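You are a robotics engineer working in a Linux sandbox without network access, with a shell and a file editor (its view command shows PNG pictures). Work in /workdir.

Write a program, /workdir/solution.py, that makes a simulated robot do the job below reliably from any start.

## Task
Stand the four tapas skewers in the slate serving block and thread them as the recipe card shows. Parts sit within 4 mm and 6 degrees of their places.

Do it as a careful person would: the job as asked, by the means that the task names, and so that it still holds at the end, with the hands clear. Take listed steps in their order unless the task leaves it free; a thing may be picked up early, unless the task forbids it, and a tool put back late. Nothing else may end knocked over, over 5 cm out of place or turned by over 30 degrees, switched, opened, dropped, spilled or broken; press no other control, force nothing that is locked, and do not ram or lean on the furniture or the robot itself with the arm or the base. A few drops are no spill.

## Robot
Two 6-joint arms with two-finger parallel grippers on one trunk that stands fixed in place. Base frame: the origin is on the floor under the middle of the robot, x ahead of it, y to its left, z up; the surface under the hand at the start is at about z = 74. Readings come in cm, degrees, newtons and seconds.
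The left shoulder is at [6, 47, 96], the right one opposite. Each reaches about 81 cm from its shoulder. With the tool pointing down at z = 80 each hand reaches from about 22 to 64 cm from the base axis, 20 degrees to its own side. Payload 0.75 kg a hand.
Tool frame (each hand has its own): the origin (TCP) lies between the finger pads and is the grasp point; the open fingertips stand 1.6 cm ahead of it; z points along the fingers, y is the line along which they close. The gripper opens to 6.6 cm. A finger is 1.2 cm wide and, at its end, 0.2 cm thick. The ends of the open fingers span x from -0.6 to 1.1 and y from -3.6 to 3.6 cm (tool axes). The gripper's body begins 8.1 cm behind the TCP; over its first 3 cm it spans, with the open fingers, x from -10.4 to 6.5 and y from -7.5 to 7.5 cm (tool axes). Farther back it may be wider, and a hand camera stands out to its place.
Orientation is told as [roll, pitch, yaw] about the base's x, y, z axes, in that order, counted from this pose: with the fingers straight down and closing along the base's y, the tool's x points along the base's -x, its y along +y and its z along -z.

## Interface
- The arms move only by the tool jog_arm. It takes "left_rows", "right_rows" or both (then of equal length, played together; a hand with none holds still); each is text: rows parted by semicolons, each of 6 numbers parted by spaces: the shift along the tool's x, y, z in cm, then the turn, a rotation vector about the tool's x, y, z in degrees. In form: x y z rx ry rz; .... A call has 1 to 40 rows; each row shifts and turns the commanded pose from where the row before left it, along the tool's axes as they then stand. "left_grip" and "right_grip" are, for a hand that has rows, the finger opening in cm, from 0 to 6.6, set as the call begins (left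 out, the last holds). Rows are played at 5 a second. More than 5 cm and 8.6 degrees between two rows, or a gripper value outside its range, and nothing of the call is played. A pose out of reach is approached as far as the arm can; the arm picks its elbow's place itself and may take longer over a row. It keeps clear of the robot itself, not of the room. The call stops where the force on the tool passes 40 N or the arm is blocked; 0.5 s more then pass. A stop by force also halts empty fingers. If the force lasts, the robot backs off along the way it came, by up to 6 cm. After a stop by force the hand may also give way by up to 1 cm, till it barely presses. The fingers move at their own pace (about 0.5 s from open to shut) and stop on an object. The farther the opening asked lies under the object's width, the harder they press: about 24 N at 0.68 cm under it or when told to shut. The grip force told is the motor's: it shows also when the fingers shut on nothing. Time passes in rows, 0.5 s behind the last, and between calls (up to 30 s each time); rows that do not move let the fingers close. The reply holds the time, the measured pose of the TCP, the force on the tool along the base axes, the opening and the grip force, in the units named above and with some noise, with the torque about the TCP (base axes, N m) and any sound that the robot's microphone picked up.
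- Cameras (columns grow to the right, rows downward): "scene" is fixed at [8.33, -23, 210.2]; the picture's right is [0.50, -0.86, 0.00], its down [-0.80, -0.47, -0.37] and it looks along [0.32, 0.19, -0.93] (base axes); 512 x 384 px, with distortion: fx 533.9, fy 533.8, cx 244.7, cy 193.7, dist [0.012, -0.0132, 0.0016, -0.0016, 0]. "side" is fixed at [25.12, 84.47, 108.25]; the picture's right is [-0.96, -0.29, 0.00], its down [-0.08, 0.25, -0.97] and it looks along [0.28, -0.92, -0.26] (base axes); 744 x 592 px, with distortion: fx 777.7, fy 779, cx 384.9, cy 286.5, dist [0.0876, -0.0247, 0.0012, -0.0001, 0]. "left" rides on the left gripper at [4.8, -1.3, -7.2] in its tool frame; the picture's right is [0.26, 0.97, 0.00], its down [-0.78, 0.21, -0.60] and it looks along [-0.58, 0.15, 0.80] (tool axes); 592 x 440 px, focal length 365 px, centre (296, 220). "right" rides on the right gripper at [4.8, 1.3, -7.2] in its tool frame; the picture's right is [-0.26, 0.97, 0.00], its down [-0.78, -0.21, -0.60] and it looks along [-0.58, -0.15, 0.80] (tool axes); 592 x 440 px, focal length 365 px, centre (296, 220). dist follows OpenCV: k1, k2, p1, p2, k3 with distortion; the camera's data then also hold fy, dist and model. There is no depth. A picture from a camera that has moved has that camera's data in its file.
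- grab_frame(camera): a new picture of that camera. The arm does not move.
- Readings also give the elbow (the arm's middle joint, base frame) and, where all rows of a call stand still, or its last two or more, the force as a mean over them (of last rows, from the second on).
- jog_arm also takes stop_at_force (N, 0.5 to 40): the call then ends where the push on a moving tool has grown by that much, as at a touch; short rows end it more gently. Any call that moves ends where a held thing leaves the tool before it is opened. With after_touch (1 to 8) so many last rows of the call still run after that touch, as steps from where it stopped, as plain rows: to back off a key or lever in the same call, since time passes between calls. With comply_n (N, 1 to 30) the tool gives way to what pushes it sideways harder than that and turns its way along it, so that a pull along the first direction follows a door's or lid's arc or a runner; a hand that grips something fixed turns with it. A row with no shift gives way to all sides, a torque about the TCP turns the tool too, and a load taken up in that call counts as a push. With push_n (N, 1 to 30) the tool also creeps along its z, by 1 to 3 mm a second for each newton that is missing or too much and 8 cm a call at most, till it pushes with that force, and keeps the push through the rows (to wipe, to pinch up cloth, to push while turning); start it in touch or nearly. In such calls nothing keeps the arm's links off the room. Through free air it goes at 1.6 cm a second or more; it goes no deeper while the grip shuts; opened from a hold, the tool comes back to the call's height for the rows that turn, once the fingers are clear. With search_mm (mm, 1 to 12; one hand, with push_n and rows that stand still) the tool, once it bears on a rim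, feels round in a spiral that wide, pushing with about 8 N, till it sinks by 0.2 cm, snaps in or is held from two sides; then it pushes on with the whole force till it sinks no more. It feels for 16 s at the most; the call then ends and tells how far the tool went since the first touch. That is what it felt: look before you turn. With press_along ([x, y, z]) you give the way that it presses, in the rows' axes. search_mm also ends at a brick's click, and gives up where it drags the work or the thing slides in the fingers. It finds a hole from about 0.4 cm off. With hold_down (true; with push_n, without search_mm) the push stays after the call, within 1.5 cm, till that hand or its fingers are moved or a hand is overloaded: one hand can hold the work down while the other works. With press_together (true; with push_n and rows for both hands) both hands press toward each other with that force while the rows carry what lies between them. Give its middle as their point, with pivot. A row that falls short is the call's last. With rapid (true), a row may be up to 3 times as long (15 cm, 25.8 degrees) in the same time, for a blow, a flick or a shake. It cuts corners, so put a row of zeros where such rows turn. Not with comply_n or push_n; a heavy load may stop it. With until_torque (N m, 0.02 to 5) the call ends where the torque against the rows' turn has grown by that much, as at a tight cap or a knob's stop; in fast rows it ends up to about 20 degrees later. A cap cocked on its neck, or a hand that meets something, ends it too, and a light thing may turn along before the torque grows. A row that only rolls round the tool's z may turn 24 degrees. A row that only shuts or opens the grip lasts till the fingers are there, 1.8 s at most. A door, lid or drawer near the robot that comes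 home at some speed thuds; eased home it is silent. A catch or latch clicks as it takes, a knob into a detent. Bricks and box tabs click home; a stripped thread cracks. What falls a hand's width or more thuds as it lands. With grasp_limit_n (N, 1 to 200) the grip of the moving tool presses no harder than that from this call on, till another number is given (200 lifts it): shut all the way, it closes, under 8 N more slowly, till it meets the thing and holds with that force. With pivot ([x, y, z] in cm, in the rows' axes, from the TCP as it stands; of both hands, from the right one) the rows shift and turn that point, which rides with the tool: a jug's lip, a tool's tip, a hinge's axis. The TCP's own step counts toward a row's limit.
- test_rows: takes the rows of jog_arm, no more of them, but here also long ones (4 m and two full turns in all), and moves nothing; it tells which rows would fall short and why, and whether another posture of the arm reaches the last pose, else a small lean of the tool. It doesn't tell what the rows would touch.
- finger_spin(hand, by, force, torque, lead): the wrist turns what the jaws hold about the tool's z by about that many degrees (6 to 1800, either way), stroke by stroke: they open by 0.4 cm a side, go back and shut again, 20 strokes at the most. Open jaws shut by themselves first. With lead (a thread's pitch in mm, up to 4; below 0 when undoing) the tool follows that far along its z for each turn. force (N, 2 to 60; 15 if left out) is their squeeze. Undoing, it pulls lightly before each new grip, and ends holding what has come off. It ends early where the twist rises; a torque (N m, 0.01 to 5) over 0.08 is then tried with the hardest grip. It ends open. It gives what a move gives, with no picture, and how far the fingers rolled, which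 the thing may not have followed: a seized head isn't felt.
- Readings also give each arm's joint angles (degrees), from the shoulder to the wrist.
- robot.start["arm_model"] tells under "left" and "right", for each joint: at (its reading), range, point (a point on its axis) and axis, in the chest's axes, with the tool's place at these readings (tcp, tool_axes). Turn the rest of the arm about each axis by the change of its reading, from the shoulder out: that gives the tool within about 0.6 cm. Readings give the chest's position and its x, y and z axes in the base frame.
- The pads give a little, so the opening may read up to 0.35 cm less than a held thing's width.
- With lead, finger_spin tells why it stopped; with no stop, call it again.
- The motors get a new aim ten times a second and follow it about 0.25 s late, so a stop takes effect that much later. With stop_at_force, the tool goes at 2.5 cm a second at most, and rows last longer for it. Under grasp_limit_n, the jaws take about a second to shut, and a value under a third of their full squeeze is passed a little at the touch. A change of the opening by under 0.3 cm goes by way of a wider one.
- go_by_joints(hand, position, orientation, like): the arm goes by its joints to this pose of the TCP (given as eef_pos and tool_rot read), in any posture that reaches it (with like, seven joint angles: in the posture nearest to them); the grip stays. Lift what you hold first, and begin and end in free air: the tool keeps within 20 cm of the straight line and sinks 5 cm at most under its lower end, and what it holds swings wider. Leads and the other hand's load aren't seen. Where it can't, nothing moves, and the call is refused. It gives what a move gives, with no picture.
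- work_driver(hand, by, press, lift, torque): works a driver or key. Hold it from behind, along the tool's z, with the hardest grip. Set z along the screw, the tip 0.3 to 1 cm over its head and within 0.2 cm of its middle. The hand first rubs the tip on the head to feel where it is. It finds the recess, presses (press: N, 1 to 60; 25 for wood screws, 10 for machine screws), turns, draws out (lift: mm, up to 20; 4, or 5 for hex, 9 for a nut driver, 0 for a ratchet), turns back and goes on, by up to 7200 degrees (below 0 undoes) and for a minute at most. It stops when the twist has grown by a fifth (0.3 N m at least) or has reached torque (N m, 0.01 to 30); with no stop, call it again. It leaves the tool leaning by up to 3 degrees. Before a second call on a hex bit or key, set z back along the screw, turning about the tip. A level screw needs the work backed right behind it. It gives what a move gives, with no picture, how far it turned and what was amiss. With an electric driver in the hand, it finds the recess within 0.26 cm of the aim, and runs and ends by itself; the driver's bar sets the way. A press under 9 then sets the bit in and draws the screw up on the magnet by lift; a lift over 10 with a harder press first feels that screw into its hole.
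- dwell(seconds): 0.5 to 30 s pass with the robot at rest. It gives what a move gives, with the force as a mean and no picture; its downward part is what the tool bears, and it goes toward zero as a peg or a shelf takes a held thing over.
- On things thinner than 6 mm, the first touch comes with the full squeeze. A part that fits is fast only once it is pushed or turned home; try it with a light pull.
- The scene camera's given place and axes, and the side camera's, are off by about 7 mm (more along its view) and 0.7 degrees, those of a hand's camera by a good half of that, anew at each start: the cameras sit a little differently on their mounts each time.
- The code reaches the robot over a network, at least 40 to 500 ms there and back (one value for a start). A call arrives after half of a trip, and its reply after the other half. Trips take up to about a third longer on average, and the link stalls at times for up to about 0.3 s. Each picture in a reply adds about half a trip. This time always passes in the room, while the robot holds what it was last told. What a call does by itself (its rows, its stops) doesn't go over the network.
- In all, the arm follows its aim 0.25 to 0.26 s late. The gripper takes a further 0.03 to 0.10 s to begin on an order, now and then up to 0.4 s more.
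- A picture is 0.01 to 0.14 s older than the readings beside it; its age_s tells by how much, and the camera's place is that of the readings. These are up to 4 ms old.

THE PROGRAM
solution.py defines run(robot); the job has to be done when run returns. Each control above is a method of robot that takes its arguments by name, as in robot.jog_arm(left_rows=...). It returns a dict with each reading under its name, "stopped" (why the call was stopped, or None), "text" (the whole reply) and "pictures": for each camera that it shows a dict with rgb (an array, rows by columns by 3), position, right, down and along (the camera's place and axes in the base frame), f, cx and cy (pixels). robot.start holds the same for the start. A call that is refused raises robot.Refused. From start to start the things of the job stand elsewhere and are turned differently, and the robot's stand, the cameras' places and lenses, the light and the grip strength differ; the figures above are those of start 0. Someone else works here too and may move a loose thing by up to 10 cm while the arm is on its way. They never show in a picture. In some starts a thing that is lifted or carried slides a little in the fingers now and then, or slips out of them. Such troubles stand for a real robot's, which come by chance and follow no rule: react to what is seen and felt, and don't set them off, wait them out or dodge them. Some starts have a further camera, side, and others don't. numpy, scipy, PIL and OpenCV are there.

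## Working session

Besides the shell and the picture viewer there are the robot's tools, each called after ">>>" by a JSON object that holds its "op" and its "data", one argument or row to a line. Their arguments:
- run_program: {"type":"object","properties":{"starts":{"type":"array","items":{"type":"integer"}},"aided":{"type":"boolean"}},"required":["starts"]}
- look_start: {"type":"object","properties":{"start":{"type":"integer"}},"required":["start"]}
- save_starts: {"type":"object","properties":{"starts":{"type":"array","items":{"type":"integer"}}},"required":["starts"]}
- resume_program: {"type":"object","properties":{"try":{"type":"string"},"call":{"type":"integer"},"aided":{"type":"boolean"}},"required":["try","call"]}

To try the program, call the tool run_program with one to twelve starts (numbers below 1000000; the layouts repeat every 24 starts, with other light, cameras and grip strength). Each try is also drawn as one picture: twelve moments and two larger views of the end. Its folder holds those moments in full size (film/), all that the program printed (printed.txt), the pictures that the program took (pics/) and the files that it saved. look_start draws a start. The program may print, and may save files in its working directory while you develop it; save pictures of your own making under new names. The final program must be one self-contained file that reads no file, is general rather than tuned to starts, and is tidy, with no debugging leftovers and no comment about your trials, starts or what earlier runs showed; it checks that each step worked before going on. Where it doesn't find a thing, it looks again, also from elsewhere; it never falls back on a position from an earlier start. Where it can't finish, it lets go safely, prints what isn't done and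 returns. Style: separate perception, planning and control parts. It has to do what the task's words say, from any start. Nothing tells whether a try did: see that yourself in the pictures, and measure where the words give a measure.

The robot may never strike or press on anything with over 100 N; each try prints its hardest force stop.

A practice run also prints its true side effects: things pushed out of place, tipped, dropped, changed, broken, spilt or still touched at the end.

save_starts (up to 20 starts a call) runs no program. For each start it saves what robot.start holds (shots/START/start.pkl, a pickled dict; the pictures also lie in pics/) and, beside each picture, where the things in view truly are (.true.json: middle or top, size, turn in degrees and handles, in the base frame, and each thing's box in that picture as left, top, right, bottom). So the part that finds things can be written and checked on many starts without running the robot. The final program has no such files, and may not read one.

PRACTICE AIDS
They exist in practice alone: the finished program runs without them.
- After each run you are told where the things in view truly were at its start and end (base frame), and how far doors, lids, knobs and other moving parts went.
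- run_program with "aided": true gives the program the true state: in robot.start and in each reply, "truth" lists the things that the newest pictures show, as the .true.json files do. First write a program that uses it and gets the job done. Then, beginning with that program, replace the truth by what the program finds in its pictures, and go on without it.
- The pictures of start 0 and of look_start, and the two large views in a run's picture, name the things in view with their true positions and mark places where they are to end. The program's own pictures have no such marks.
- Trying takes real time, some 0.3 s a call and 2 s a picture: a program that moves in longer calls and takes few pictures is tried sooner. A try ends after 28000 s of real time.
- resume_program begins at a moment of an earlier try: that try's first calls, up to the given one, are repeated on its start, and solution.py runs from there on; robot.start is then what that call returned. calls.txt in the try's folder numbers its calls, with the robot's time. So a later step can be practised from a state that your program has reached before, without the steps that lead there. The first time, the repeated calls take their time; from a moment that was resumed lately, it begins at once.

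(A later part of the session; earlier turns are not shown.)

```bash
cd /workdir && cat src/39_table.py src/40_room.py src/42_looks.py src/45_grasps.py
```

```text
# =============================================================================
# Perception: keeping track of everything on the table
# =============================================================================

class Table:
    """What is known of the slabs, of the loose things and of the stack in each of the block's holes."""

    def __init__(self, slabs):
        self.slabs, self.unsure = slabs, set(slabs)
        self.block, self.rack, self.card = (next(slab for slab in slabs if slab.name == name)
                                            for name in ("block", "rack", "card"))
        self.loose, self.held = [], None
        self.stacks = [[] for _ in BLOCK_HOLES]

    def things(self, but=()):
        return [thing for thing in self.slabs + self.loose + sum(self.stacks, []) if thing not in but]

    def missing(self):
        """How many things of each kind are not accounted for."""
        known = self.things(but=self.unsure) + [self.held] * (self.held is not None)
        return (Counter(sum(RECIPE, ())) + Counter(slab.name for slab in self.slabs)
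                - Counter(thing.name for thing in known))

    def open_holes(self):
        """The holes that still lack the lowest unfinished layer."""
        layer = min(len(stack) for stack in self.stacks)
        return [hole for hole, stack in enumerate(self.stacks) if len(stack) == layer < len(RECIPE)]

    def next_on(self, hole):
        """The thing that belongs in a hole next, posed as it will sit there."""
        names = [layer[hole] for layer in RECIPE[:len(self.stacks[hole]) + 1]]
        halves = [COLLAR_TOP] + [SHAPES[name].half[2] for name in names[1:]]
        height = COLLAR_IN_BLOCK + sum(halves[:-1]) + sum(halves[1:])
        return Thing(names[-1], self.block.pose @ frame((BLOCK_HOLES[hole], 0.0, height)))

    def foreseen(self, layers, but=None):
        """The table as it will be with so many layers done and one thing out of the way."""
        later = copy.copy(self)
        done = sum(RECIPE[:layers], ())
        later.loose = [thing for thing in self.loose if thing.name not in done and thing is not but]
        later.stacks = [[thing for thing in stack if thing is not but] for stack in self.stacks]
        for hole, stack in enumerate(later.stacks):
            while len(stack) < layers:
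                stack.append(later.next_on(hole))
        return later

    def take(self, thing):
        for group in [self.loose] + self.stacks:
            if thing in group:
                group.remove(thing)
        self.held = thing

    def put(self, pose, hole):
        self.held.pose, self.held.put_aside = pose, hole is None
        (self.loose if hole is None else self.stacks[hole]).append(self.held)
        self.held = None

    def update(self, views):
        """Checks the known things that the views show, and searches the views for the missing ones."""
        for slab in self.slabs:
            self.locate(slab, views)
        self.loose = [thing for thing in self.loose if self.confirm(thing, views, self.follow) is not False]
        if self.block not in self.unsure:
            self.check_stacks(views)
        self.loose += find_skewers(views, self.things(), self.missing())
        self.loose += find_pieces(views, self.things(), self.missing())

    def locate(self, slab, views):
        """Fits a slab to the views where it was, or else wherever it has got to."""
        if share_in_sight(slab, views) < 0.5 and slab not in self.unsure:
            return
        others = [other for other in self.slabs if other is not slab and other not in self.unsure]
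        best = fit_slab(slab, views, bodies_of(others))
        if best.edges < SLAB_EDGES:
            guesses = [Thing(slab.name, pose) for pose in slab_guesses(views, slab.name, 4, bodies_of(others))]
            fits = [fit_slab(guess, views, bodies_of(others)) for guess in guesses if share_in_sight(guess, views) > 0.6
                    and not any(near(other, place(guess.pose), 5.0) for other in others)]
            best = max([best] + fits, key=lambda found: found.edges)
        if best.edges < SLAB_EDGES:
            self.unsure.add(slab)
            return
        self.unsure.discard(slab)
        pose = best.pose
        if pose[:3, 0] @ slab.pose[:3, 0] < 0.0:
            pose = pose @ frame(rotation=about(2, np.pi))
        for thing in sum(self.stacks, []) if slab is self.block else ():
            thing.pose = pose @ inverse(slab.pose) @ thing.pose
        slab.pose = pose

    def confirm(self, thing, views, check):
        """Whether a check finds a thing at its place; None if the views do not show that place well."""
        bodies = bodies_of([other for other in self.things(but=[thing])
                            if near(other, place(thing.pose), other.shape.extent + 12.0)])
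        views = [view for view in best_views(views, thing, bodies) if view.scale(place(thing.pose)) > 7.0
                 and len(outline(thing.shape, thing.pose, view, bodies).points) > 15]
        if len(views) < 2:
            return None
        found = check(thing, views, bodies)
        if found.merit > LIKELY:
            thing.pose = found.thing.pose
        return bool(found.merit > LIKELY)

    def follow(self, thing, views, bodies):
        if thing.name in PIECES:
            return identify(thing.name, place(thing.pose), views, self.things(but=[thing]))
        found = fit(thing, views, leeway(3.0, 5.0, 0.5, 0.2), 0.8, bodies)
        if is_lying(thing):
            return judge(thing.name, found, views, bodies, self.slabs)
        return Find(found.edges * min(1.0, found.colour / 0.2), Thing(thing.name, found.pose))

    def check_stacks(self, views):
        """Takes from each stack what is no longer on top of it, or adds what has fallen into place."""
        for hole, stack in enumerate(self.stacks):
            while stack and self.confirm(stack[-1], views, fit_seated) is False:
                stack.pop()
            while len(stack) < len(RECIPE):
                expected = self.next_on(hole)
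                if not self.missing()[expected.name] or not self.confirm(expected, views, fit_seated):
                    break
                stack.append(expected)


# =============================================================================
# Planning: reach, clearance and routes
# =============================================================================

LOWEST_JOINTS = np.radians([-130.0, -55.0, -70.0, -130.0, 10.0, -168.0])
HIGHEST_JOINTS = np.radians([130.0, 69.6, 78.0, 130.0, 122.0, 168.0])
LONGEST_SPAN = 60.0
AMPLE = 2.5
PALM_POINTS = np.concatenate([body.corners for body in PALM])


def strain(calibration, tools):
    """A cost for each tool pose that grows toward the limits of the arm, and is infinite beyond them."""
    joints, span = calibration.joints_for(tools), calibration.span(tools)
    _, shoulder, _, forearm, pitch, roll = np.moveaxis(np.degrees(joints), -1, 0)
    cost = (excess(span - 56.0, 3.0) + excess(shoulder - 63.0, 4.0) + excess(32.0 - pitch, 12.0)
            + excess(pitch - 108.0, 10.0) + (forearm / 70.0) ** 2 + (roll / 170.0) ** 2)
    within = np.all((joints > LOWEST_JOINTS) & (joints < HIGHEST_JOINTS), -1) & (span < LONGEST_SPAN)
    return np.where(within, cost, np.inf)


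def hand_distance(points, openings):
    """The distance of points, given in the tool's frame, from the hand."""
    folded = points.copy()
    folded[:, 1] = np.abs(folded[:, 1]) - openings / 2
    return np.min([body.distance(folded) for body in FINGER_BODIES] + [body.distance(points) - 0.1 for body in PALM], 0)


class Room:
    """What a hand has to keep clear of: some things, and all that is below a floor."""

    def __init__(self, things, floor=TABLE):
        self.floor = floor
        self.skin = np.concatenate([carry(thing.pose, thing.shape.skin) for thing in things])
        self.tree = KDTree(self.skin)
        self.slabs = [(thing.shape.parts[0], inverse(thing.pose)) for thing in things if thing.name in SLABS]
        self.slabs.append((PEDESTAL, np.eye(4)))

    def above_slabs(self, points):
        return np.min([points[..., 2] - self.floor] + [body.distance(carry(back, points.reshape(-1, 3))).reshape(
            points.shape[:-1]) for body, back in self.slabs], 0)

    def clearance(self, hand, tools, opening, load=None):
        """The gap, up to an ample one, that each tool pose leaves; the load is a thing posed in the tool's frame."""
        openings = np.broadcast_to(opening, len(tools))
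        finger = FINGER + np.multiply.outer(openings / 2, [0.0, 1.0, 0.0])[:, None]
        fingers = np.concatenate([finger, finger * [1.0, -1.0, 1.0]], 1)
        tips = np.where(fingers[..., 2] > 0.0, 4.0, 1.0)
        gaps = np.minimum((self.above_slabs(carry(tools, fingers)) * tips).min(1),
                          self.above_slabs(carry(tools, PALM_POINTS)).min(1) - 0.1)
        for first in range(0, len(tools), 100):
            batch = slice(first, first + 100)
            gaps[batch] = np.minimum(gaps[batch], self.skin_gaps(hand, tools[batch], openings[batch]))
        if load is not None:
            beads = carry(tools @ load.pose, load.shape.beads[:, :3])
            near = self.tree.query(beads, distance_upper_bound=6.0)[0]
            gaps = np.minimum(gaps, (np.minimum(near, self.above_slabs(beads)) - load.shape.beads[:, 3]).min(1))
        return np.minimum(gaps, AMPLE)

    def skin_gaps(self, hand, tools, openings):
        gaps = np.full(len(tools), AMPLE)
        wrists = place(tools) - HAND_LENGTH * tools[:, :3, 2]
        middles = 0.5 * (wrists + place(tools))
        skin = self.skin[np.all((self.skin > middles.min(0) - 16.0) & (self.skin < middles.max(0) + 16.0), 1)]
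        which, point = np.nonzero(np.sum(skin * skin, 1) - 2 * middles @ skin.T < 16.0**2 - np.sum(middles**2, 1)[:, None])
        local = np.einsum("ni,nij->nj", skin[point] - place(tools)[which], axes(tools)[which])
        near = (local[:, 2] < 1.7 + AMPLE) & ((local[:, 2] < -6.8 + AMPLE) | (np.abs(local[:, 0]) < 2.7 + AMPLE))
        np.minimum.at(gaps, which[near], hand_distance(local[near], openings[which[near]]))
        tall = self.skin[self.skin[:, 2] > TABLE + 8.0][::3]
        if len(tall):
            forearms = linkage(hand, backward(hand, tools))[0] - wrists
            offsets = tall - wrists[:, None]
            along = np.clip(np.einsum("mni,mi->mn", offsets, forearms) / FOREARM**2, 0.0, 1.0)
            gaps = np.minimum(gaps, np.linalg.norm(offsets - along[..., None] * forearms[:, None], axis=2).min(1) - 4.5)
        return gaps


def raised(hand, tool, height):
    """A tool pose lifted to a height, and drawn toward the shoulder as far as that takes."""
    tool = shifted(tool, max(0.0, height - place(tool)[2]) * UP)
    wrist = wrist_offset(hand, tool)
    beyond = np.linalg.norm(wrist[:2]) - np.sqrt((LONGEST_SPAN - 1.5) ** 2 - wrist[2] ** 2)
    return shifted(tool, -max(0.0, beyond) * unit(wrist * [1.0, 1.0, 0.0]))


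def straight(calibration, start, end, step):
    """Joint readings along the straight way between two tool poses, about a step apart."""
    distance, angle = gap(start, end)
    count = int(np.ceil(max(distance, 30.0 * angle, 1e-3) / step))
    return calibration.joints_for(between(start, end, np.arange(1, count + 1) / count))


def swing(calibration, start, end, step):
    """Joint readings that change evenly between two tool poses."""
    first, last = calibration.joints_for(start), calibration.joints_for(end)
    count = int(np.ceil(max(gap(start, end)[0], 30.0 * np.abs(last - first).max(), 1e-3) / step))
    return np.linspace(first, last, count + 1)[1:]


def route(calibration, room, start, goal, opening, load=None):
    """Joint readings on a way to a goal that passes over whatever lies between; None if there is none."""
    hand, best = calibration.hand, (np.inf, None)
    for height in (0.0, 83.0, 88.0, 93.0, 97.0, 102.0, 108.0):
        over = [raised(hand, tool, height) if place(tool)[2] < height else tool for tool in (start, goal)]
        joints = np.concatenate([straight(calibration, start, over[0], 1.0), swing(calibration, *over, 1.0),
                                 straight(calibration, over[1], goal, 1.0)])
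        tools = calibration.tool(joints)
        gaps = room.clearance(hand, tools, opening, load)
        gone = np.linalg.norm(place(tools)[:, None] - [place(start), place(goal)], axis=2)
        lack = np.max(np.minimum(AMPLE - 0.3, np.min(0.8 * gaps[[0, -1]] + 0.1 * gone, 1)) - gaps)
        if np.all((joints > LOWEST_JOINTS - 0.05) & (joints < HIGHEST_JOINTS + 0.05)) and lack < best[0]:
            best = (lack, joints if gaps.min() >= min(0.0, gaps[0] - 0.1) else None)
        if best[0] <= 0.0:
            break
    return best[1]


# =============================================================================
# Planning: where to look from
# =============================================================================

def lookouts(calibration, room, random):
    """Random tool poses high over the table from which the hand's camera looks down."""
    side = np.sign(SHOULDER[calibration.hand][1])
    joints = np.radians(random.uniform([-35, -25, -55, -45, 45, -160], [70, 55, 45, 45, 115, 160], (9000, 6)))
    tools = calibration.tool(joints * [-side, 1, 1, 1, 1, 1])
    x, y, z = place(tools).T
    tools = tools[(x > 24.0) & (x < 72.0) & (side * y > -14.0) & (side * y < 62.0) & (z > 93.0) & (z < 108.0)
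                  & ((tools @ calibration.mount())[:, 2, 2] < -0.62) & (tools[:, 2, 2] < -0.6)]
    tools = tools[np.isfinite(strain(calibration, tools))]
    return tools[room.clearance(calibration.hand, shifted(tools, -2.0 * UP), WIDEST) >= AMPLE]


def prospects(calibration, tools, points, opening=WIDEST, load=None):
    """For each tool pose and point, how well the camera would see it: 0 if not at all, else its pixels to the cm."""
    lens, mount = calibration.lens, calibration.mount()
    local = carry(inverse(tools @ mount), points)
    seen = lens.within(lens.pixels(local), 15.0)
    for body, pose in finger_bodies(np.eye(4), opening) + (load.bodies() if load else []):
        camera = inverse(pose) @ mount
        seen[seen] = ~body.cuts(place(camera), carry(camera, local[seen]), 0.2)
    return seen * lens.focal[0] / np.linalg.norm(local, axis=-1)


def in_order(calibration, tools, start):
    """Tool poses ordered so that each is near the one before."""
    joints, left, ordered = [calibration.joints_for(tool) for tool in tools], list(range(len(tools))), []
    while left:
        ordered.append(min(left, key=lambda index: np.abs((joints[index] - start) * [2, 2, 2, 1, 1, 1]).max()))
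        start = joints[ordered[-1]]
        left.remove(ordered[-1])
    return [tools[index] for index in ordered]


def calibration_poses(calibration, room, block, random, count=8):
    """Tool poses that show the block from postures as unlike each other as can be."""
    tools = lookouts(calibration, room, random)
    seen = prospects(calibration, tools, carry(block.pose, block.shape.skin[::6]))
    merit = np.mean(np.minimum(seen, 11.0), 1)
    tools = tools[merit >= min(0.8 * merit.max(), np.sort(merit)[-5 * count])]
    joints = calibration.joints_for(tools) * [2.0, 2.0, 1.5, 1.5, 1.5, 0.8]
    chosen = [int(np.argmin(np.linalg.norm(joints - joints.mean(0), axis=1)))]
    while len(chosen) < count:
        chosen.append(int(np.linalg.norm(joints[:, None] - joints[chosen], axis=2).min(1).argmax()))
    return list(tools[chosen])


def worth(calibration, tools, points):
    """From 0 to 1 for each tool pose and point: whether the camera would see it steeply and from near."""
    steep = unit(place(tools @ calibration.mount())[:, None] - points)[..., 2]
    return np.clip(prospects(calibration, tools, points) / 4.0 - 1.5, 0.0, 1.0) * np.clip(4.0 * steep - 2.0, 0.0, 1.0)


def covering_poses(calibrations, room, points, wanted, random):
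    """For each hand, tool poses that between them show each point as often as is wanted."""
    options = {hand: lookouts(calibrations[hand], room, random) for hand in HANDS}
    worths = np.concatenate([worth(calibrations[hand], options[hand], points) for hand in HANDS])
    eyes = np.concatenate([place(options[hand] @ calibrations[hand].mount()) for hand in HANDS])
    options, chosen = [(hand, tool) for hand in HANDS for tool in options[hand]], {hand: [] for hand in HANDS}
    while True:
        gains = np.minimum(worths, wanted).sum(1)
        best = gains.argmax()
        if gains[best] < max(0.3, 0.025 * len(points)):
            return chosen
        chosen[options[best][0]].append(options[best][1])
        wanted = np.maximum(wanted - worths[best], 0.0)
        worths[np.linalg.norm(eyes - eyes[best], axis=1) < 8.0] = 0.0


def vantage(calibration, room, tool, points, opening, load, apart_from, random):
    """A free tool pose near another that shows some points well, and from other sides than some eyes do."""
    offsets = random.uniform([-6.0, -6.0, 0.0], [6.0, 6.0, 7.0], (500, 3)) - 3.0 * tool[:3, 2] * [1.0, 1.0, 0.0]
    turns = random.normal(0.0, 0.16, (500, 3))
    tools = frame(place(tool) + offsets, turn(turns) @ axes(tool))
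    merit = (np.minimum(prospects(calibration, tools, points, opening, load), 22.0).mean(1) / 4.0
             - 0.3 * strain(calibration, tools) - 0.08 * np.linalg.norm(offsets, axis=1) - np.linalg.norm(turns, axis=1))
    sights = unit(place(tools @ calibration.mount()) - points.mean(0))
    if len(apart_from):
        parallax = np.linalg.norm(sights[:, None] - unit(np.array(apart_from) - points.mean(0)), axis=2).min(1)
        merit += 6.0 * np.minimum(parallax, 0.45)
    best = np.argsort(-merit)[:min(80, np.isfinite(merit).sum())]
    if len(best):
        best = best[room.clearance(calibration.hand, tools[best], opening, load) > 1.6]
    return tools[best[0]] if len(best) else None


def spots_around(spot, radius):
    spots = GRID[::5, ::5][WORKTOP[::5, ::5]] + (TABLE + 1.0) * UP
    return spots[np.linalg.norm((spots - spot)[:, :2], axis=1) < radius]


# =============================================================================
# Planning: grasps, and moves of one thing from where it is to where it belongs
# =============================================================================

BACK_OFF, RELEASE = 7.0, 0.9
PAD_MIDDLE, FINGERTIP = 0.3, 1.66
TIGHTEST = 0.05
ANY_TURN, QUARTER_TURNS = np.radians(np.arange(0.0, 360.0, 10.0)), np.radians(np.arange(0.0, 360.0, 90.0))

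# A place for a thing: its pose there, the turns about its own axis that will do, how far above the pose
# the straight way in begins and the thing may be let go, what is around, and the block's hole if it is one.
Berth = namedtuple("Berth", "pose turns entry highest_release room hole")
# How to pick: how much wider than the thing the fingers open, how far past its middle they reach,
# the step between the poses that are tried and how far the hand banks, both in degrees.
Style = namedtuple("Style", "cost spare depth step banks")
PICK_STYLES = (Style(0.0, 1.6, 0.8, 5.0, (0.0,)),
               Style(2.0, 0.8, 0.4, 2.5, (-8.0, 0.0, 8.0)),
               Style(5.0, 0.6, 0.15, 1.25, (-15.0, -8.0, 0.0, 8.0, 15.0)))
Pick = namedtuple("Pick", "cost tool grip opening")
Placing = namedtuple("Placing", "cost pose drop")
Move = namedtuple("Move", "cost thing hand pick berth way")


def backed(tools, distance):
    return tools @ frame(np.multiply.outer(distance, -UP))


def crowding(gaps):
    return np.where(gaps > TIGHTEST, 2.0 * excess(1.3 - gaps, 1.0), np.inf)


def hold_tools(thing, headings, leans, banks, deepest):
    """Tool poses that have a thing between the fingertips, which stay above its underside."""
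    half = thing.shape.parts[0].corners.max(0)
    beneath = min(half[0], half[2]) - 0.25 - 0.5 * np.abs(np.sin(leans)) - (half[0] + 0.4) * np.abs(np.sin(banks))
    ahead = np.minimum(np.maximum(beneath / np.cos(leans), 0.35), deepest)
    grasp = np.stack([np.full(len(leans), PAD_MIDDLE), np.zeros(len(leans)), FINGERTIP - ahead], -1)
    tools = frame(place(thing.pose), leaning(headings, leans, banks)) @ frame(-grasp)
    return shifted(tools, np.multiply.outer(np.maximum(ahead * np.cos(leans) - beneath, 0.0), UP))


def picks_in_style(calibration, room, thing, style):
    """The best way to pick a thing up for each way that it can sit in the hand."""
    lying = is_lying(thing)
    square, askew = np.radians(np.arange(0.0, 360.0, 2 * style.step)), [0.0]
    if thing.name == "manchego" or lying:
        square = own_heading(thing) + QUARTER_TURNS
        askew = np.radians(np.arange(-30.0, 30.1, 1.5 * style.step))
    square, askew, leans, banks = (grid.ravel() for grid in np.meshgrid(
        square, askew, np.radians(np.arange(-55.0, 55.1, style.step)), np.radians(style.banks)))
    tools = hold_tools(thing, square + askew, leans, banks, style.depth)
    grips = inverse(hold_tools(thing, square, leans, 0.0 * banks, style.depth)) @ thing.pose
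    half = thing.shape.parts[0].corners.max(0)
    openings = style.spare + 2 * (half.max() if lying else half[0]) + 2.0 * np.abs(np.sin(askew))
    if thing.name == "manchego":
        openings += 2.0 * np.abs(np.sin(banks))
    cost = (style.cost + strain(calibration, tools) + (leans / 0.7) ** 2 + (askew / 0.2) ** 2 + (banks / 0.2) ** 2
            + 0.2 * strain(calibration, backed(tools, BACK_OFF)) + 0.2 * strain(calibration, shifted(tools, 2.0 * UP)))
    if thing.name == "skewer":
        cost[np.abs(grips[:, 1, 2]) > 0.3] = np.inf
    worst = np.zeros(len(cost))
    for distance in (0.0, 1.0, 2.5, 4.5, BACK_OFF):
        left = np.isfinite(cost + worst)
        if left.any():
            worst[left] = np.maximum(worst[left], crowding(room.clearance(
                calibration.hand, backed(tools[left], distance), openings[left])))
    cost, best = cost + worst, {}
    for index in np.argsort(cost)[:np.isfinite(cost).sum()]:
        best.setdefault(tuple(np.round(grips[index, :3, 2] * 15.0) + 0.0), index)
    return [Pick(cost[index], tools[index], grips[index], openings[index]) for index in best.values()]


def picks(calibration, room, thing):
    """Ways to pick a thing up; the more cramped styles are tried where the others give no good way."""
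    found = []
    for style in PICK_STYLES:
        if not any(pick.cost < style.cost + 3.0 for pick in found):
            found += picks_in_style(calibration, room, thing, style)
    return found


def following(tool, before, after):
    """A tool pose, planned for a thing as it seemed to lie before, for where it has been seen since."""
    swing = about(2, off_square(own_heading(after) - own_heading(before)))
    return frame(place(after.pose), swing) @ frame(-place(before.pose)) @ tool


def placings(calibration, name, grips, berth):
    """The best way to bring a thing into a berth, or None, for each way that it sits in the hand."""
    hand, poses = calibration.hand, berth.pose @ frame(rotation=about(2, berth.turns))
    if name != "skewer":
        poses = np.concatenate([poses, poses @ frame(rotation=about(0, np.pi))])
    owner, poses = np.repeat(np.arange(len(grips)), len(poses)), np.tile(poses, (len(grips), 1, 1))
    tools = poses @ inverse(np.array(grips))[owner]
    sensible = (tools[:, 2, 2] < -np.cos(np.radians(68))) & (np.abs(tools[:, 2, 1]) < 0.35)
    owner, poses, tools = owner[sensible], poses[sensible], tools[sensible]
    opening = RELEASE + 2 * SHAPES[name].parts[0].corners[:, 0].max()
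    worst, cost, drops = np.zeros(len(tools)), np.full(len(tools), np.inf), np.zeros(len(tools))
    for height in np.linspace(berth.entry, 0.0, int(berth.entry / 1.1) + 2):
        here = np.where(np.isfinite(worst), strain(calibration, shifted(tools, height * UP)), np.inf)
        left = np.isfinite(here)
        if left.any():
            here[left] += crowding(berth.room.clearance(hand, shifted(tools[left], height * UP), opening))
        worst = np.maximum(worst, here)
        if height <= berth.highest_release:
            better = worst + 1.2 * height + 1.5 * (height > 0.0) < cost
            cost[better], drops[better] = (worst + 1.2 * height + 1.5 * (height > 0.0))[better], height
    cost += (np.arccos(np.minimum(-tools[:, 2, 2], 1.0)) / 0.7) ** 2
    best = [None] * len(grips)
    for index in np.argsort(cost)[:np.isfinite(cost).sum()]:
        best[owner[index]] = best[owner[index]] or Placing(cost[index], poses[index], drops[index])
    return best


def cost_of(option):
    return option.cost


def cheapest(options):
    return min((option for option in options if option is not None), key=cost_of, default=None)


def pick_options(calibrations, things, thing):
    """By hand, the ways to pick up one of some things."""
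    room = Room(things)
    return {hand: picks(calibrations[hand], room, thing) for hand in HANDS if within_reach(hand, thing.pose)}


def within_reach(hand, pose):
    return np.linalg.norm((place(pose) - SHOULDER[hand])[:2]) < LONGEST_SPAN + HAND_LENGTH


def direct_move(calibrations, thing, options, berth):
    """The best move of a thing straight into a berth, by one of its picks; None if there is none."""
    moves = []
    for hand, choices in options.items():
        if choices and within_reach(hand, berth.pose):
            ways = placings(calibrations[hand], thing.name, [pick.grip for pick in choices], berth)
            moves += [Move(pick.cost + way.cost, thing, hand, pick, berth, way)
                      for pick, way in zip(choices, ways) if way]
    return cheapest(moves)
```

```bash
cd /workdir && cat src/47_plan.py src/50_arm.py dev/exp3.py dev/trace.py dev/record.py
```

```text
# =============================================================================
# Planning: which move comes next
# =============================================================================

DETOUR, HOPELESS = 6.0, 80.0
PEG_ENTRY, TIP_ENTRY = 3.2, 1.2


def hole_berth(table, hole, but=None):
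    """The berth for what belongs in a hole next."""
    stack, wanted = table.stacks[hole], table.next_on(hole)
    room = Room(table.things(but=[but] + stack[1:]))
    if not stack:
        return Berth(wanted.pose, ANY_TURN, PEG_ENTRY, 0.0, room, hole)
    to_tip = TABLE + COLLAR_IN_BLOCK + SKEWER_TIP - place(wanted.pose)[2]
    return Berth(wanted.pose, QUARTER_TURNS if wanted.name == "manchego" else ANY_TURN,
                 to_tip + wanted.shape.half[2] + TIP_ENTRY, to_tip - 0.8, room, hole)


def free_spots(table, thing):
    """Spots on the table or on a board that have room around them, and how much."""
    spots = GRID[::4, ::4].reshape(-1, 3)
    spots = spots[(spots[:, 0] > 25.0) & (spots[:, 0] < 62.0) & (np.abs(spots[:, 1]) < 46.0)]
    spots = spots + np.multiply.outer(support(spots, table.slabs), UP)
    others = table.things(but=[thing])
    spots = spots[~covered(spots, others, ("block", "rack", "card"), 4.0)
                  & (covered(spots, others, ("board",), 2.5) == covered(spots, others, ("board",), -2.0))]
    skin = np.concatenate([carry(other.pose, other.shape.skin) for other in others if other.name != "board"])
    space = KDTree(skin[:, :2]).query(spots[:, :2])[0]
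    return spots[space > 3.5], space[space > 3.5]


def resting_berths(table, thing, spot):
    """Berths at a spot: upright if the thing can stand, and lying in various directions if it cannot or lies."""
    room, half = Room(table.things(but=[thing])), thing.shape.parts[0].corners.max(0)
    berths = [] if thing.name == "skewer" else [Berth(frame(spot + half[2] * UP), ANY_TURN, 3.0, 0.0, room, None)]
    if thing.name == "skewer" or tilt_of(thing.pose) > np.radians(65):
        for heading in np.radians(np.arange(0.0, 360.0, 45.0)):
            pose = frame(spot + half[0] * UP, about(2, heading) @ about(1, np.pi / 2))
            beads = carry(pose, thing.shape.beads[:, :3])
            if room.tree.query(beads)[0].min() > 2.5 and np.all(support(beads, table.slabs) == spot[2]):
                berths.append(Berth(pose, QUARTER_TURNS if thing.name == "manchego" else ANY_TURN, 3.0, 0.0, room, None))
    return berths


def layer_of(thing):
    return next(number for number, names in enumerate(RECIPE) if thing.name in names)


def onward_cost(calibrations, table, thing, pose, holes):
    """What it will cost to take a thing, put down so, to one of some holes when its turn has come."""
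    later, staged = table.foreseen(layer_of(thing), but=thing), Thing(thing.name, pose)
    options = pick_options(calibrations, later.things() + [staged], staged)
    moves = [direct_move(calibrations, staged, options, hole_berth(later, hole)) for hole in holes]
    return np.mean([move.cost if move else HOPELESS for move in moves]) if moves else 0.0


def holes_for(table, thing):
    layer = layer_of(thing)
    return [hole for hole, stack in enumerate(table.stacks) if len(stack) <= layer and RECIPE[layer][hole] == thing.name]


def staging_move(calibrations, table, thing, options, holes):
    """The best move of a thing to a free spot from which it gets to some holes; None if there is none."""
    spots, space = free_spots(table, thing)
    stretch = {hand: np.linalg.norm((spots - SHOULDER[hand])[:, :2], axis=1) for hand in HANDS}
    pairs = itertools.product([hand for hand in options if options[hand]], HANDS) if len(spots) else ()
    awkward = {(giver, taker): sum(excess(np.abs(stretch[hand] - 45.0) - 7.0, 7.0) for hand in {giver, taker})
               + excess(9.0 - space, 3.0) + 2.0 * covered(spots, table.slabs, ("block",), 12.0) for giver, taker in pairs}
    best = None
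    for _ in range(5):
        for (giver, _), drawback in awkward.items():
            spot = spots[drawback.argmin()]
            drawback[np.linalg.norm(spots - spot, axis=1) < 7.0] += 100.0
            for berth in resting_berths(table, thing, spot):
                move = direct_move(calibrations, thing, {giver: options[giver]}, berth)
                if move and (best is None or move.cost + DETOUR < best.cost):
                    onward = onward_cost(calibrations, table, thing, move.way.pose, holes)
                    best = cheapest([best, move._replace(cost=move.cost + DETOUR + onward)])
        if best and best.cost < HOPELESS / 3:
            break
    return best


def rescuing_move(calibrations, table):
    """A move that puts aside a piece which the skewers would fence in."""
    for piece in table.loose:
        if piece.name in PIECES and near(piece, place(table.block.pose), 30.0):
            fenced = table.foreseen(layer_of(piece) + 1, but=piece).things() + [piece]
            later = cheapest(sum(pick_options(calibrations, fenced, piece).values(), []))
            if later is None or later.cost > 8.0:
                options = pick_options(calibrations, table.things(), piece)
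                now = cheapest(sum(options.values(), []))
                if now and (later is None or now.cost < later.cost - 4.0):
                    return staging_move(calibrations, table, piece, options, holes_for(table, piece))
    return None


def clearing_move(calibrations, table, thing):
    """A move that puts aside a piece which lies in the way of a thing."""
    for other in table.loose:
        if other.name in PIECES and other is not thing and near(other, place(thing.pose), 6.0):
            if any(pick_options(calibrations, table.things(but=[other]), thing).values()):
                return staging_move(calibrations, table, other, pick_options(calibrations, table.things(), other),
                                    holes_for(table, other))
    return None


def shared_cost(moves, things, holes):
    """The least that it costs to share out things among holes."""
    return min(sum(min(moves[pair].cost, 20.0) if moves.get(pair) else 20.0 for pair in zip(order, holes))
               for order in itertools.permutations(things + [None] * (len(holes) - len(things)), len(holes)))


def next_move(calibrations, table, holding=None):
    """The move to make next, or None; holding gives the pick that a hand has already made, by hand.

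    The hole that is farthest from the hand that serves it comes first, since full holes bar the way.
    """
    wanted = {hole: table.next_on(hole).name for hole in table.open_holes()}
    rescue = rescuing_move(calibrations, table) if "skewer" in wanted.values() and not holding else None
    if rescue:
        return rescue
    options = {table.held: holding} if holding else {thing: pick_options(calibrations, table.things(), thing)
                                                     for thing in table.loose if thing.name in wanted.values()}
    moves = {(thing, hole): direct_move(calibrations, thing, options[thing], hole_berth(table, hole, thing))
             for thing in options for hole in wanted if wanted[hole] == thing.name}
    direct = {hole: min((move for (_, to), move in moves.items() if move and to == hole), default=None,
                        key=lambda move: move.cost + shared_cost(moves, [other for other in options if other is not move.thing],
                                                                 [other for other in wanted if other != hole]))
              for hole in wanted}

    def remoteness(hole):
        hands = [direct[hole].hand] if direct[hole] else HANDS
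        return min(np.linalg.norm(place(table.next_on(hole).pose) - SHOULDER[hand]) for hand in hands)

    holes = sorted(wanted, key=remoteness, reverse=True)
    for hole in holes:
        move = cheapest(moves.get((thing, hole)) for thing in options if thing.put_aside)
        if move and move.cost < 3 * DETOUR:
            return move
    for hole in holes:
        move = direct[hole]
        if move is None or move.cost > 2 * DETOUR:
            move = cheapest([move] + [staging_move(calibrations, table, thing, options[thing], [hole])
                                      for thing in options if thing.name == wanted[hole]])
        if move and move.cost < HOPELESS:
            return move
    if holding:
        return staging_move(calibrations, table, table.held, holding, holes_for(table, table.held))
    return cheapest(clearing_move(calibrations, table, thing) for thing in options)


# =============================================================================
# Control: one arm
# =============================================================================

class Setback(Exception):
    """A step did not go as planned; the things have to be looked at again."""


class Rethink(Exception):
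    """A thing lies or sits otherwise than a move was planned for; the move has to be planned anew."""


class Arm:
    """Moves an arm to true tool poses, leading each joint by what it sags and what its friction holds back."""

    SAG = np.radians([0.0, 1.5, 0.75, 0.0, 0.1, 0.0])
    FRICTION = np.radians([0.2, 0.2, 0.5, 0.15, 0.3, 0.22])
    LOADED_FRICTION = np.radians([0.0, 0.85, 0.05, 0.0, 0.0, 0.0])
    SLACK = np.radians(0.04)

    def __init__(self, robot, hand):
        self.robot, self.hand = robot, hand
        self.read(robot.start)
        mount = inverse(forward(hand, self.joints)) @ camera_pose(robot.start["pictures"][hand])
        self.calibration = Calibration(hand, mount, View(robot.start["pictures"][hand]))
        self.load, self.way_out, self.parked = None, None, False
        self.sense = np.zeros(6)
        self.surplus = np.zeros((2, 6))
        self.command = self.joints - self.lag(self.joints, self.sense)

    def read(self, reply):
        self.joints = backward(self.hand, pose_from_reading(reply[self.hand + "_eef_pos"], reply[self.hand + "_tool_rot"]))
        self.opening = min(reply[self.hand + "_grip_width"], WIDEST)

    def call(self, control, **arguments):
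        try:
            reply = control(**arguments)
        except self.robot.Refused as refusal:
            raise Setback(f"the {self.hand} arm refused a move: {refusal}") from refusal
        self.read(reply)
        self.parked = False
        if reply["stopped"]:
            self.command = self.joints - self.lag(self.joints, self.sense)
            raise Setback(f"the {self.hand} arm was stopped: {reply['stopped']}")

    @property
    def tool(self):
        return self.calibration.tool(self.joints)

    def lag(self, joints, sense):
        """By how much joints rest beyond their commands, after moving in a sense from -1 to 1."""
        load = gravity_load(self.hand, joints)
        learnt = 0.5 * ((1 - sense) * self.surplus[0] + (1 + sense) * self.surplus[1])
        return self.SAG * load - (self.FRICTION + self.LOADED_FRICTION * np.abs(load)) * sense + learnt

    def jump(self, tool):
        """Goes to a pose in free air by the robot's own way, which also ties the command to a known pose."""
        joints = self.calibration.joints_for(tool)
        asked = forward(self.hand, joints)
        self.sense = np.sign(joints - self.joints)
        self.call(self.robot.go_by_joints, hand=self.hand, position=place(asked).tolist(),
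                  orientation=reading_angles(asked).tolist())
        self.command = joints

    def rows_to(self, commands):
        """The rows of jog_arm that lead through joint commands, none of them too long."""
        rows = []
        for command in commands:
            distance, angle = gap(forward(self.hand, self.command), forward(self.hand, command))
            count = int(max(distance / 4.6, angle / np.radians(7.8))) + 1
            poses = forward(self.hand, np.linspace(self.command, command, count + 1))
            steps = twist_of(inverse(poses[:-1]) @ poses[1:])
            rows += [[*step[3:], *np.degrees(step[:3])] for step in steps]
            self.command = command
        return rows

    def play(self, rows, **options):
        for first in range(0, len(rows), 40):
            text = "; ".join(" ".join(f"{value:.5f}" for value in row) for row in rows[first:first + 40])
            self.call(self.robot.jog_arm, **{self.hand + "_rows": text}, **options)

    def follow(self, path, rest=1, free=True, **options):
        """Passes through joint readings, one a row. In free air, what is left over at the end is learnt."""
        commands, before = [], self.joints
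        for joints in path:
            self.sense = np.clip(self.sense + (joints - before) / self.SLACK, -1.0, 1.0)
            commands.append(joints - self.lag(joints, self.sense))
            before = joints
        self.play(self.rows_to(commands) + [[0.0] * 6] * rest, **options)
        left_over = self.joints - path[-1]
        if np.abs(left_over).max() > np.radians(5.0):
            self.command = self.joints - self.lag(self.joints, self.sense)
            raise Setback(f"the {self.hand} arm fell short of its way")
        if free:
            share = np.array([1 - self.sense, 1 + self.sense]) / (1 + self.sense**2)
            self.surplus = np.clip(self.surplus + share * left_over, -0.015, 0.015)

    def travel(self, path, **options):
        """Follows a finely spaced route at travelling speed, starting and ending gently."""
        count = len(path)
        rows = int(count / 3.0) + 3
        progress = np.cumsum(np.minimum(np.minimum(np.arange(1, rows + 1), np.arange(rows, 0, -1)), 3.0))
        self.follow(path[np.maximum(np.round(progress / progress[-1] * count).astype(int) - 1, 0)], **options)

    def glide(self, tool, step=1.0, **options):
        self.follow(straight(self.calibration, self.tool, tool, step), **options)

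    def align(self, tool, tolerance=0.06, tries=4):
        """Corrects the pose until the fingertips are within a tolerance of where they should be."""
        for _ in range(tries):
            distance, angle = gap(backed(self.tool, -1.0), backed(tool, -1.0))
            if distance < tolerance and angle < np.radians(0.6):
                break
            self.glide(tool, 0.5, rest=2)

    def fingers_at(self, opening):
        return {self.hand + "_grip": float(np.clip(opening, 0.0, WIDEST))}

    def wait(self, rows, **options):
        self.play([[0.0] * 6] * rows, **options)

    def holds_load(self):
        return self.load is not None and abs(self.opening - pressed_width(self.load)) < 0.5

    def carrying(self, pose, height):
        """The tool pose that has the load at a height above a pose."""
        return shifted(pose @ inverse(self.load.pose), height * UP)

    def look(self):
        picture = self.robot.grab_frame(camera=self.hand)["pictures"][self.hand]
        return self.calibration.view(picture, self.joints, self.opening)
MOBILITY=np.array([1.0,0.002,1.0,0.05,1.0,0.0])
def creep(self,point,target,rest=2,gain=1.0,rows=1):
    joints=self.joints
    for _ in range(2):
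        probes=carry(self.calibration.tool(np.vstack([joints,joints+1e-4*np.eye(6)])),point[None])[:,0]
        J=(probes[1:]-probes[0])/1e-4; W=MOBILITY[:,None]*J
        joints=joints+W@np.linalg.solve(J.T@W,target-probes[0])
    self.sense=np.zeros(6); self.SLACK=np.radians([0.03,0.2,0.08,0.08,0.08,0.08])
    before=self.surplus.copy()
    self.follow(np.linspace(self.joints,joints,rows+1)[1:],rest=rest); del self.SLACK
    self.surplus=before+gain*(self.surplus-before)
def run(robot):
    R=Recorder(robot); arms={h:Arm(R,h) for h in HANDS}; rng=np.random.default_rng(int(abs(robot.start['left_eef_pos'][0])*100)); out=[]
    for a in arms.values(): a.jump(PARKED[a.hand])
    P=np.array([0.3,0,1.6])
    for h,arm in arms.items():
        n=0
        while n<7:
            spot=np.array([rng.uniform(32,58),np.sign(SHOULDER[h][1])*rng.uniform(-10,15),90.])
            hd,ln=np.meshgrid(np.radians(np.arange(0,360,10.)),np.radians(np.arange(-55,56,5.))); hd=hd.ravel(); ln=ln.ravel()
            T=frame(spot,leaning(hd,ln,0*ln))@frame(-P); c=strain(arm.calibration,T)+strain(arm.calibration,shifted(T,-6*UP))+2*(ln/.7)**2+rng.uniform(0,1,len(ln))
            if not np.isfinite(c.min()): continue
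            T=T[c.argmin()]; n+=1; away=shifted(T,np.r_[rng.uniform(-3,3,2)-2*T[:2,2],6.]); away=raised(h,away,0)
            err=lambda z: carry(arm.tool,P[None])[0]-spot-z*UP
            arm.jump(away)
            for S in 'ABCD':
                arm.travel(straight(arm.calibration,arm.tool,away,1.0)); E=[]; c0=len(R.calls)
                arm.travel(straight(arm.calibration,arm.tool,shifted(T,(1.2 if S=='A' else 1.8)*UP),1.0),rest=2)
                if S=='A':
                    for z in (0.6,0.35): arm.glide(shifted(T,z*UP),0.45,rest=2); arm.align(shifted(T,z*UP)); E.append(err(z))
                    arm.glide(shifted(T,-.5*UP),0.45,rest=2); E.append(err(-.5))
                else:
                    for z in (1.3,0.8,0.3,-0.5):
                        if S=='B': arm.glide(shifted(T,z*UP),0.45,rest=2)
                        else: creep(arm,P,spot+z*UP,gain=1.0 if S=='C' else 0.5,rows=1 if z>0 else 2)
                        E.append(err(z))
                out.append((S,h,T,np.array(E),len(R.calls)-c0))
        arm.jump(raised(h,arm.tool,100.)); arm.jump(PARKED[h])
    pickle.dump(out,open('out.pkl','wb')); R.save()


def _trace():
    g = globals(); R = []
    def note(*a): R[0].note(*a)
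    def tru(name, at):
        c = [t for t in R[0].truth or [] if SHORT.get(t['name']) == name]
        if not c: return ''
        t = min(c, key=lambda t: np.linalg.norm(np.array(t['centre']) - at)); return 'TRUE %s y%.0f t%.0f' % (t['centre'], t['yaw'], t['tilt'])
    def wrap(owner, name, before=None, after=None):
        f = g[name] if owner is None else getattr(owner, name)
        def w(*a, **k):
            if before: before(*a, **k)
            r = f(*a, **k)
            if after: after(r, *a, **k)
            return r
        if owner is None: g[name] = w
        else: setattr(owner, name, w)
    def show(t): return '%s %s t%.0f h%.0f' % (t.name, place(t.pose), np.degrees(tilt_of(t.pose)), np.degrees(own_heading(t)))
    def state(W):
        n = len(R[0].calls) - 1
        pickle.dump(dict(errors={h: c.errors for h, c in W.calibrations.items()}, wood={h: c.wood for h, c in W.calibrations.items()},
             slabs=[(t.name, t.pose) for t in W.table.slabs], loose=[(t.name, t.pose) for t in W.table.loose], stacks=[[(t.name, t.pose) for t in s] for s in W.table.stacks],
             loads={h: a.load and (a.load.name, a.load.pose) for h, a in W.arms.items()}), open('state_%04d.pkl' % n, 'wb'))
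    WP = []
    wrap(Workplace, '__init__', after=lambda r, s, *a: WP.append(s))
    wrap(None, 'calibrate', after=lambda r, *a: note('calibrated', r))
    wrap(None, 'next_move', before=lambda *a: state(WP[0]), after=lambda m, *a: note('=== NONE' if m is None else '=== %s %s -> %s cost %.1f lean %.0f drop %.1f open %.1f' % (m.hand, show(m.thing), m.berth.hole if m.berth.hole is not None else place(m.berth.pose), m.cost, np.degrees(tilt_of(m.pick.tool)), m.way.drop, m.pick.opening)))
    wrap(Table, 'update', after=lambda r, s, v: note('update', len(v), 'views; missing', dict(s.missing()), 'stacks', [len(x) for x in s.stacks], 'blk', place(s.block.pose), [show(t) for t in s.loose if is_lying(t)]))
    wrap(Table, 'follow', after=lambda r, s, t, v, b: note(' follow %.2f' % r.merit, show(r.thing), 'd', place(r.thing.pose) - place(t.pose), len(v)))
    wrap(None, 'fit_seated', after=lambda r, t, v, b: note(' seated %.2f' % r.merit, t.name, place(r.thing.pose) - place(t.pose), 't%.1f' % np.degrees(tilt_of(r.thing.pose)), 'yaw %.1f' % np.degrees(off_square(own_heading(r.thing) - heading_of(WP[0].table.block.pose[:3, 0]))) if t.name == 'manchego' else '', len(v), tru(t.name, place(t.pose))))
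    wrap(Handling, 'track', after=lambda r, s, v: note(' track', show(s.thing)))
    wrap(None, 'fit_held', after=lambda r, l, v: note(' held %.2f' % r.merit, place(r.thing.pose), 'moved %.2f %.1f' % (gap(l.pose, r.thing.pose)[0], np.degrees(gap(l.pose, r.thing.pose)[1])), 'axis', r.thing.pose[:3, 2], 'w %.2f' % v.opening))
    wrap(Handling, 'locate_seat', after=lambda r, s, seat, v: note(' seat', place(r) - place(seat), len(v)))
    wrap(Handling, 'lower', after=lambda r, s, seat, h, **k: note(' lower %.2f' % h, place(s.arm.tool) - place(s.arm.carrying(seat, h)), R[0].last.get(s.arm.hand + '_force')))
    for E in (Setback, Rethink):
        def init(s, *a, E=E): Exception.__init__(s, *a); note('!!!', E.__name__, *a)
        E.__init__ = init
    inner = g['run']
    def run(robot):
        R.append(Recorder(robot))
        try: inner(R[0])
        except Exception:
            import traceback; note(traceback.format_exc()); print(traceback.format_exc()[-500:])
        R[0].save()
    g['run'] = run
_trace()


# ---- development only
import pickle, time
class Recorder:
    def __init__(s, robot):
        s.robot = robot; s.Refused = robot.Refused; s.start = robot.start; s.calls = []; s.notes = []; s.truth = robot.start.get('truth')
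        s.calls.append(('start', {}, s.clean(robot.start)))
    def clean(s, r):
        d = {k: v for k, v in r.items() if k != 'pictures'}
        d['pictures'] = {c: {a: b for a, b in p.items() if a != 'rgb'} for c, p in r.get('pictures', {}).items()}
        return d
    def __getattr__(s, name):
        def call(**kw):
            try: r = getattr(s.robot, name)(**kw)
            except s.Refused as e:
                s.calls.append((name, kw, str(e))); raise
            s.calls.append((name, kw, s.clean(r))); s.last = r
            if r.get('truth'): s.truth = r['truth']
            if len(s.calls) % 50 == 0: s.save()
            return r
        return call
    def note(s, *a):
        with open('notes.txt', 'a') as f: print(len(s.calls) - 1, *a, file=f)
    def save(s): pickle.dump(s.calls, open('calls.pkl', 'wb'))
np.set_printoptions(precision=2, suppress=True, linewidth=220)
SHORT={'slate serving block':'block','tapas skewer':'skewer','chorizo slice':'chorizo','manchego cube':'manchego','green olive':'olive','gherkin chunk':'gherkin','pearl onion':'onion','cherry tomato':'tomato'}
def truethings(T):
    out=[]
    for t in T:
        if t['name'] not in SHORT: continue
        n=SHORT[t['name']]; c=np.array(t['centre'],float)
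        if n=='block': c[2]-=1.7
        if n=='skewer': c[2]-=3.1
        th=Thing(n,frame(c,about(2,np.radians(t['yaw'])))); th.tilt=t['tilt']; out.append(th)
    return out
```

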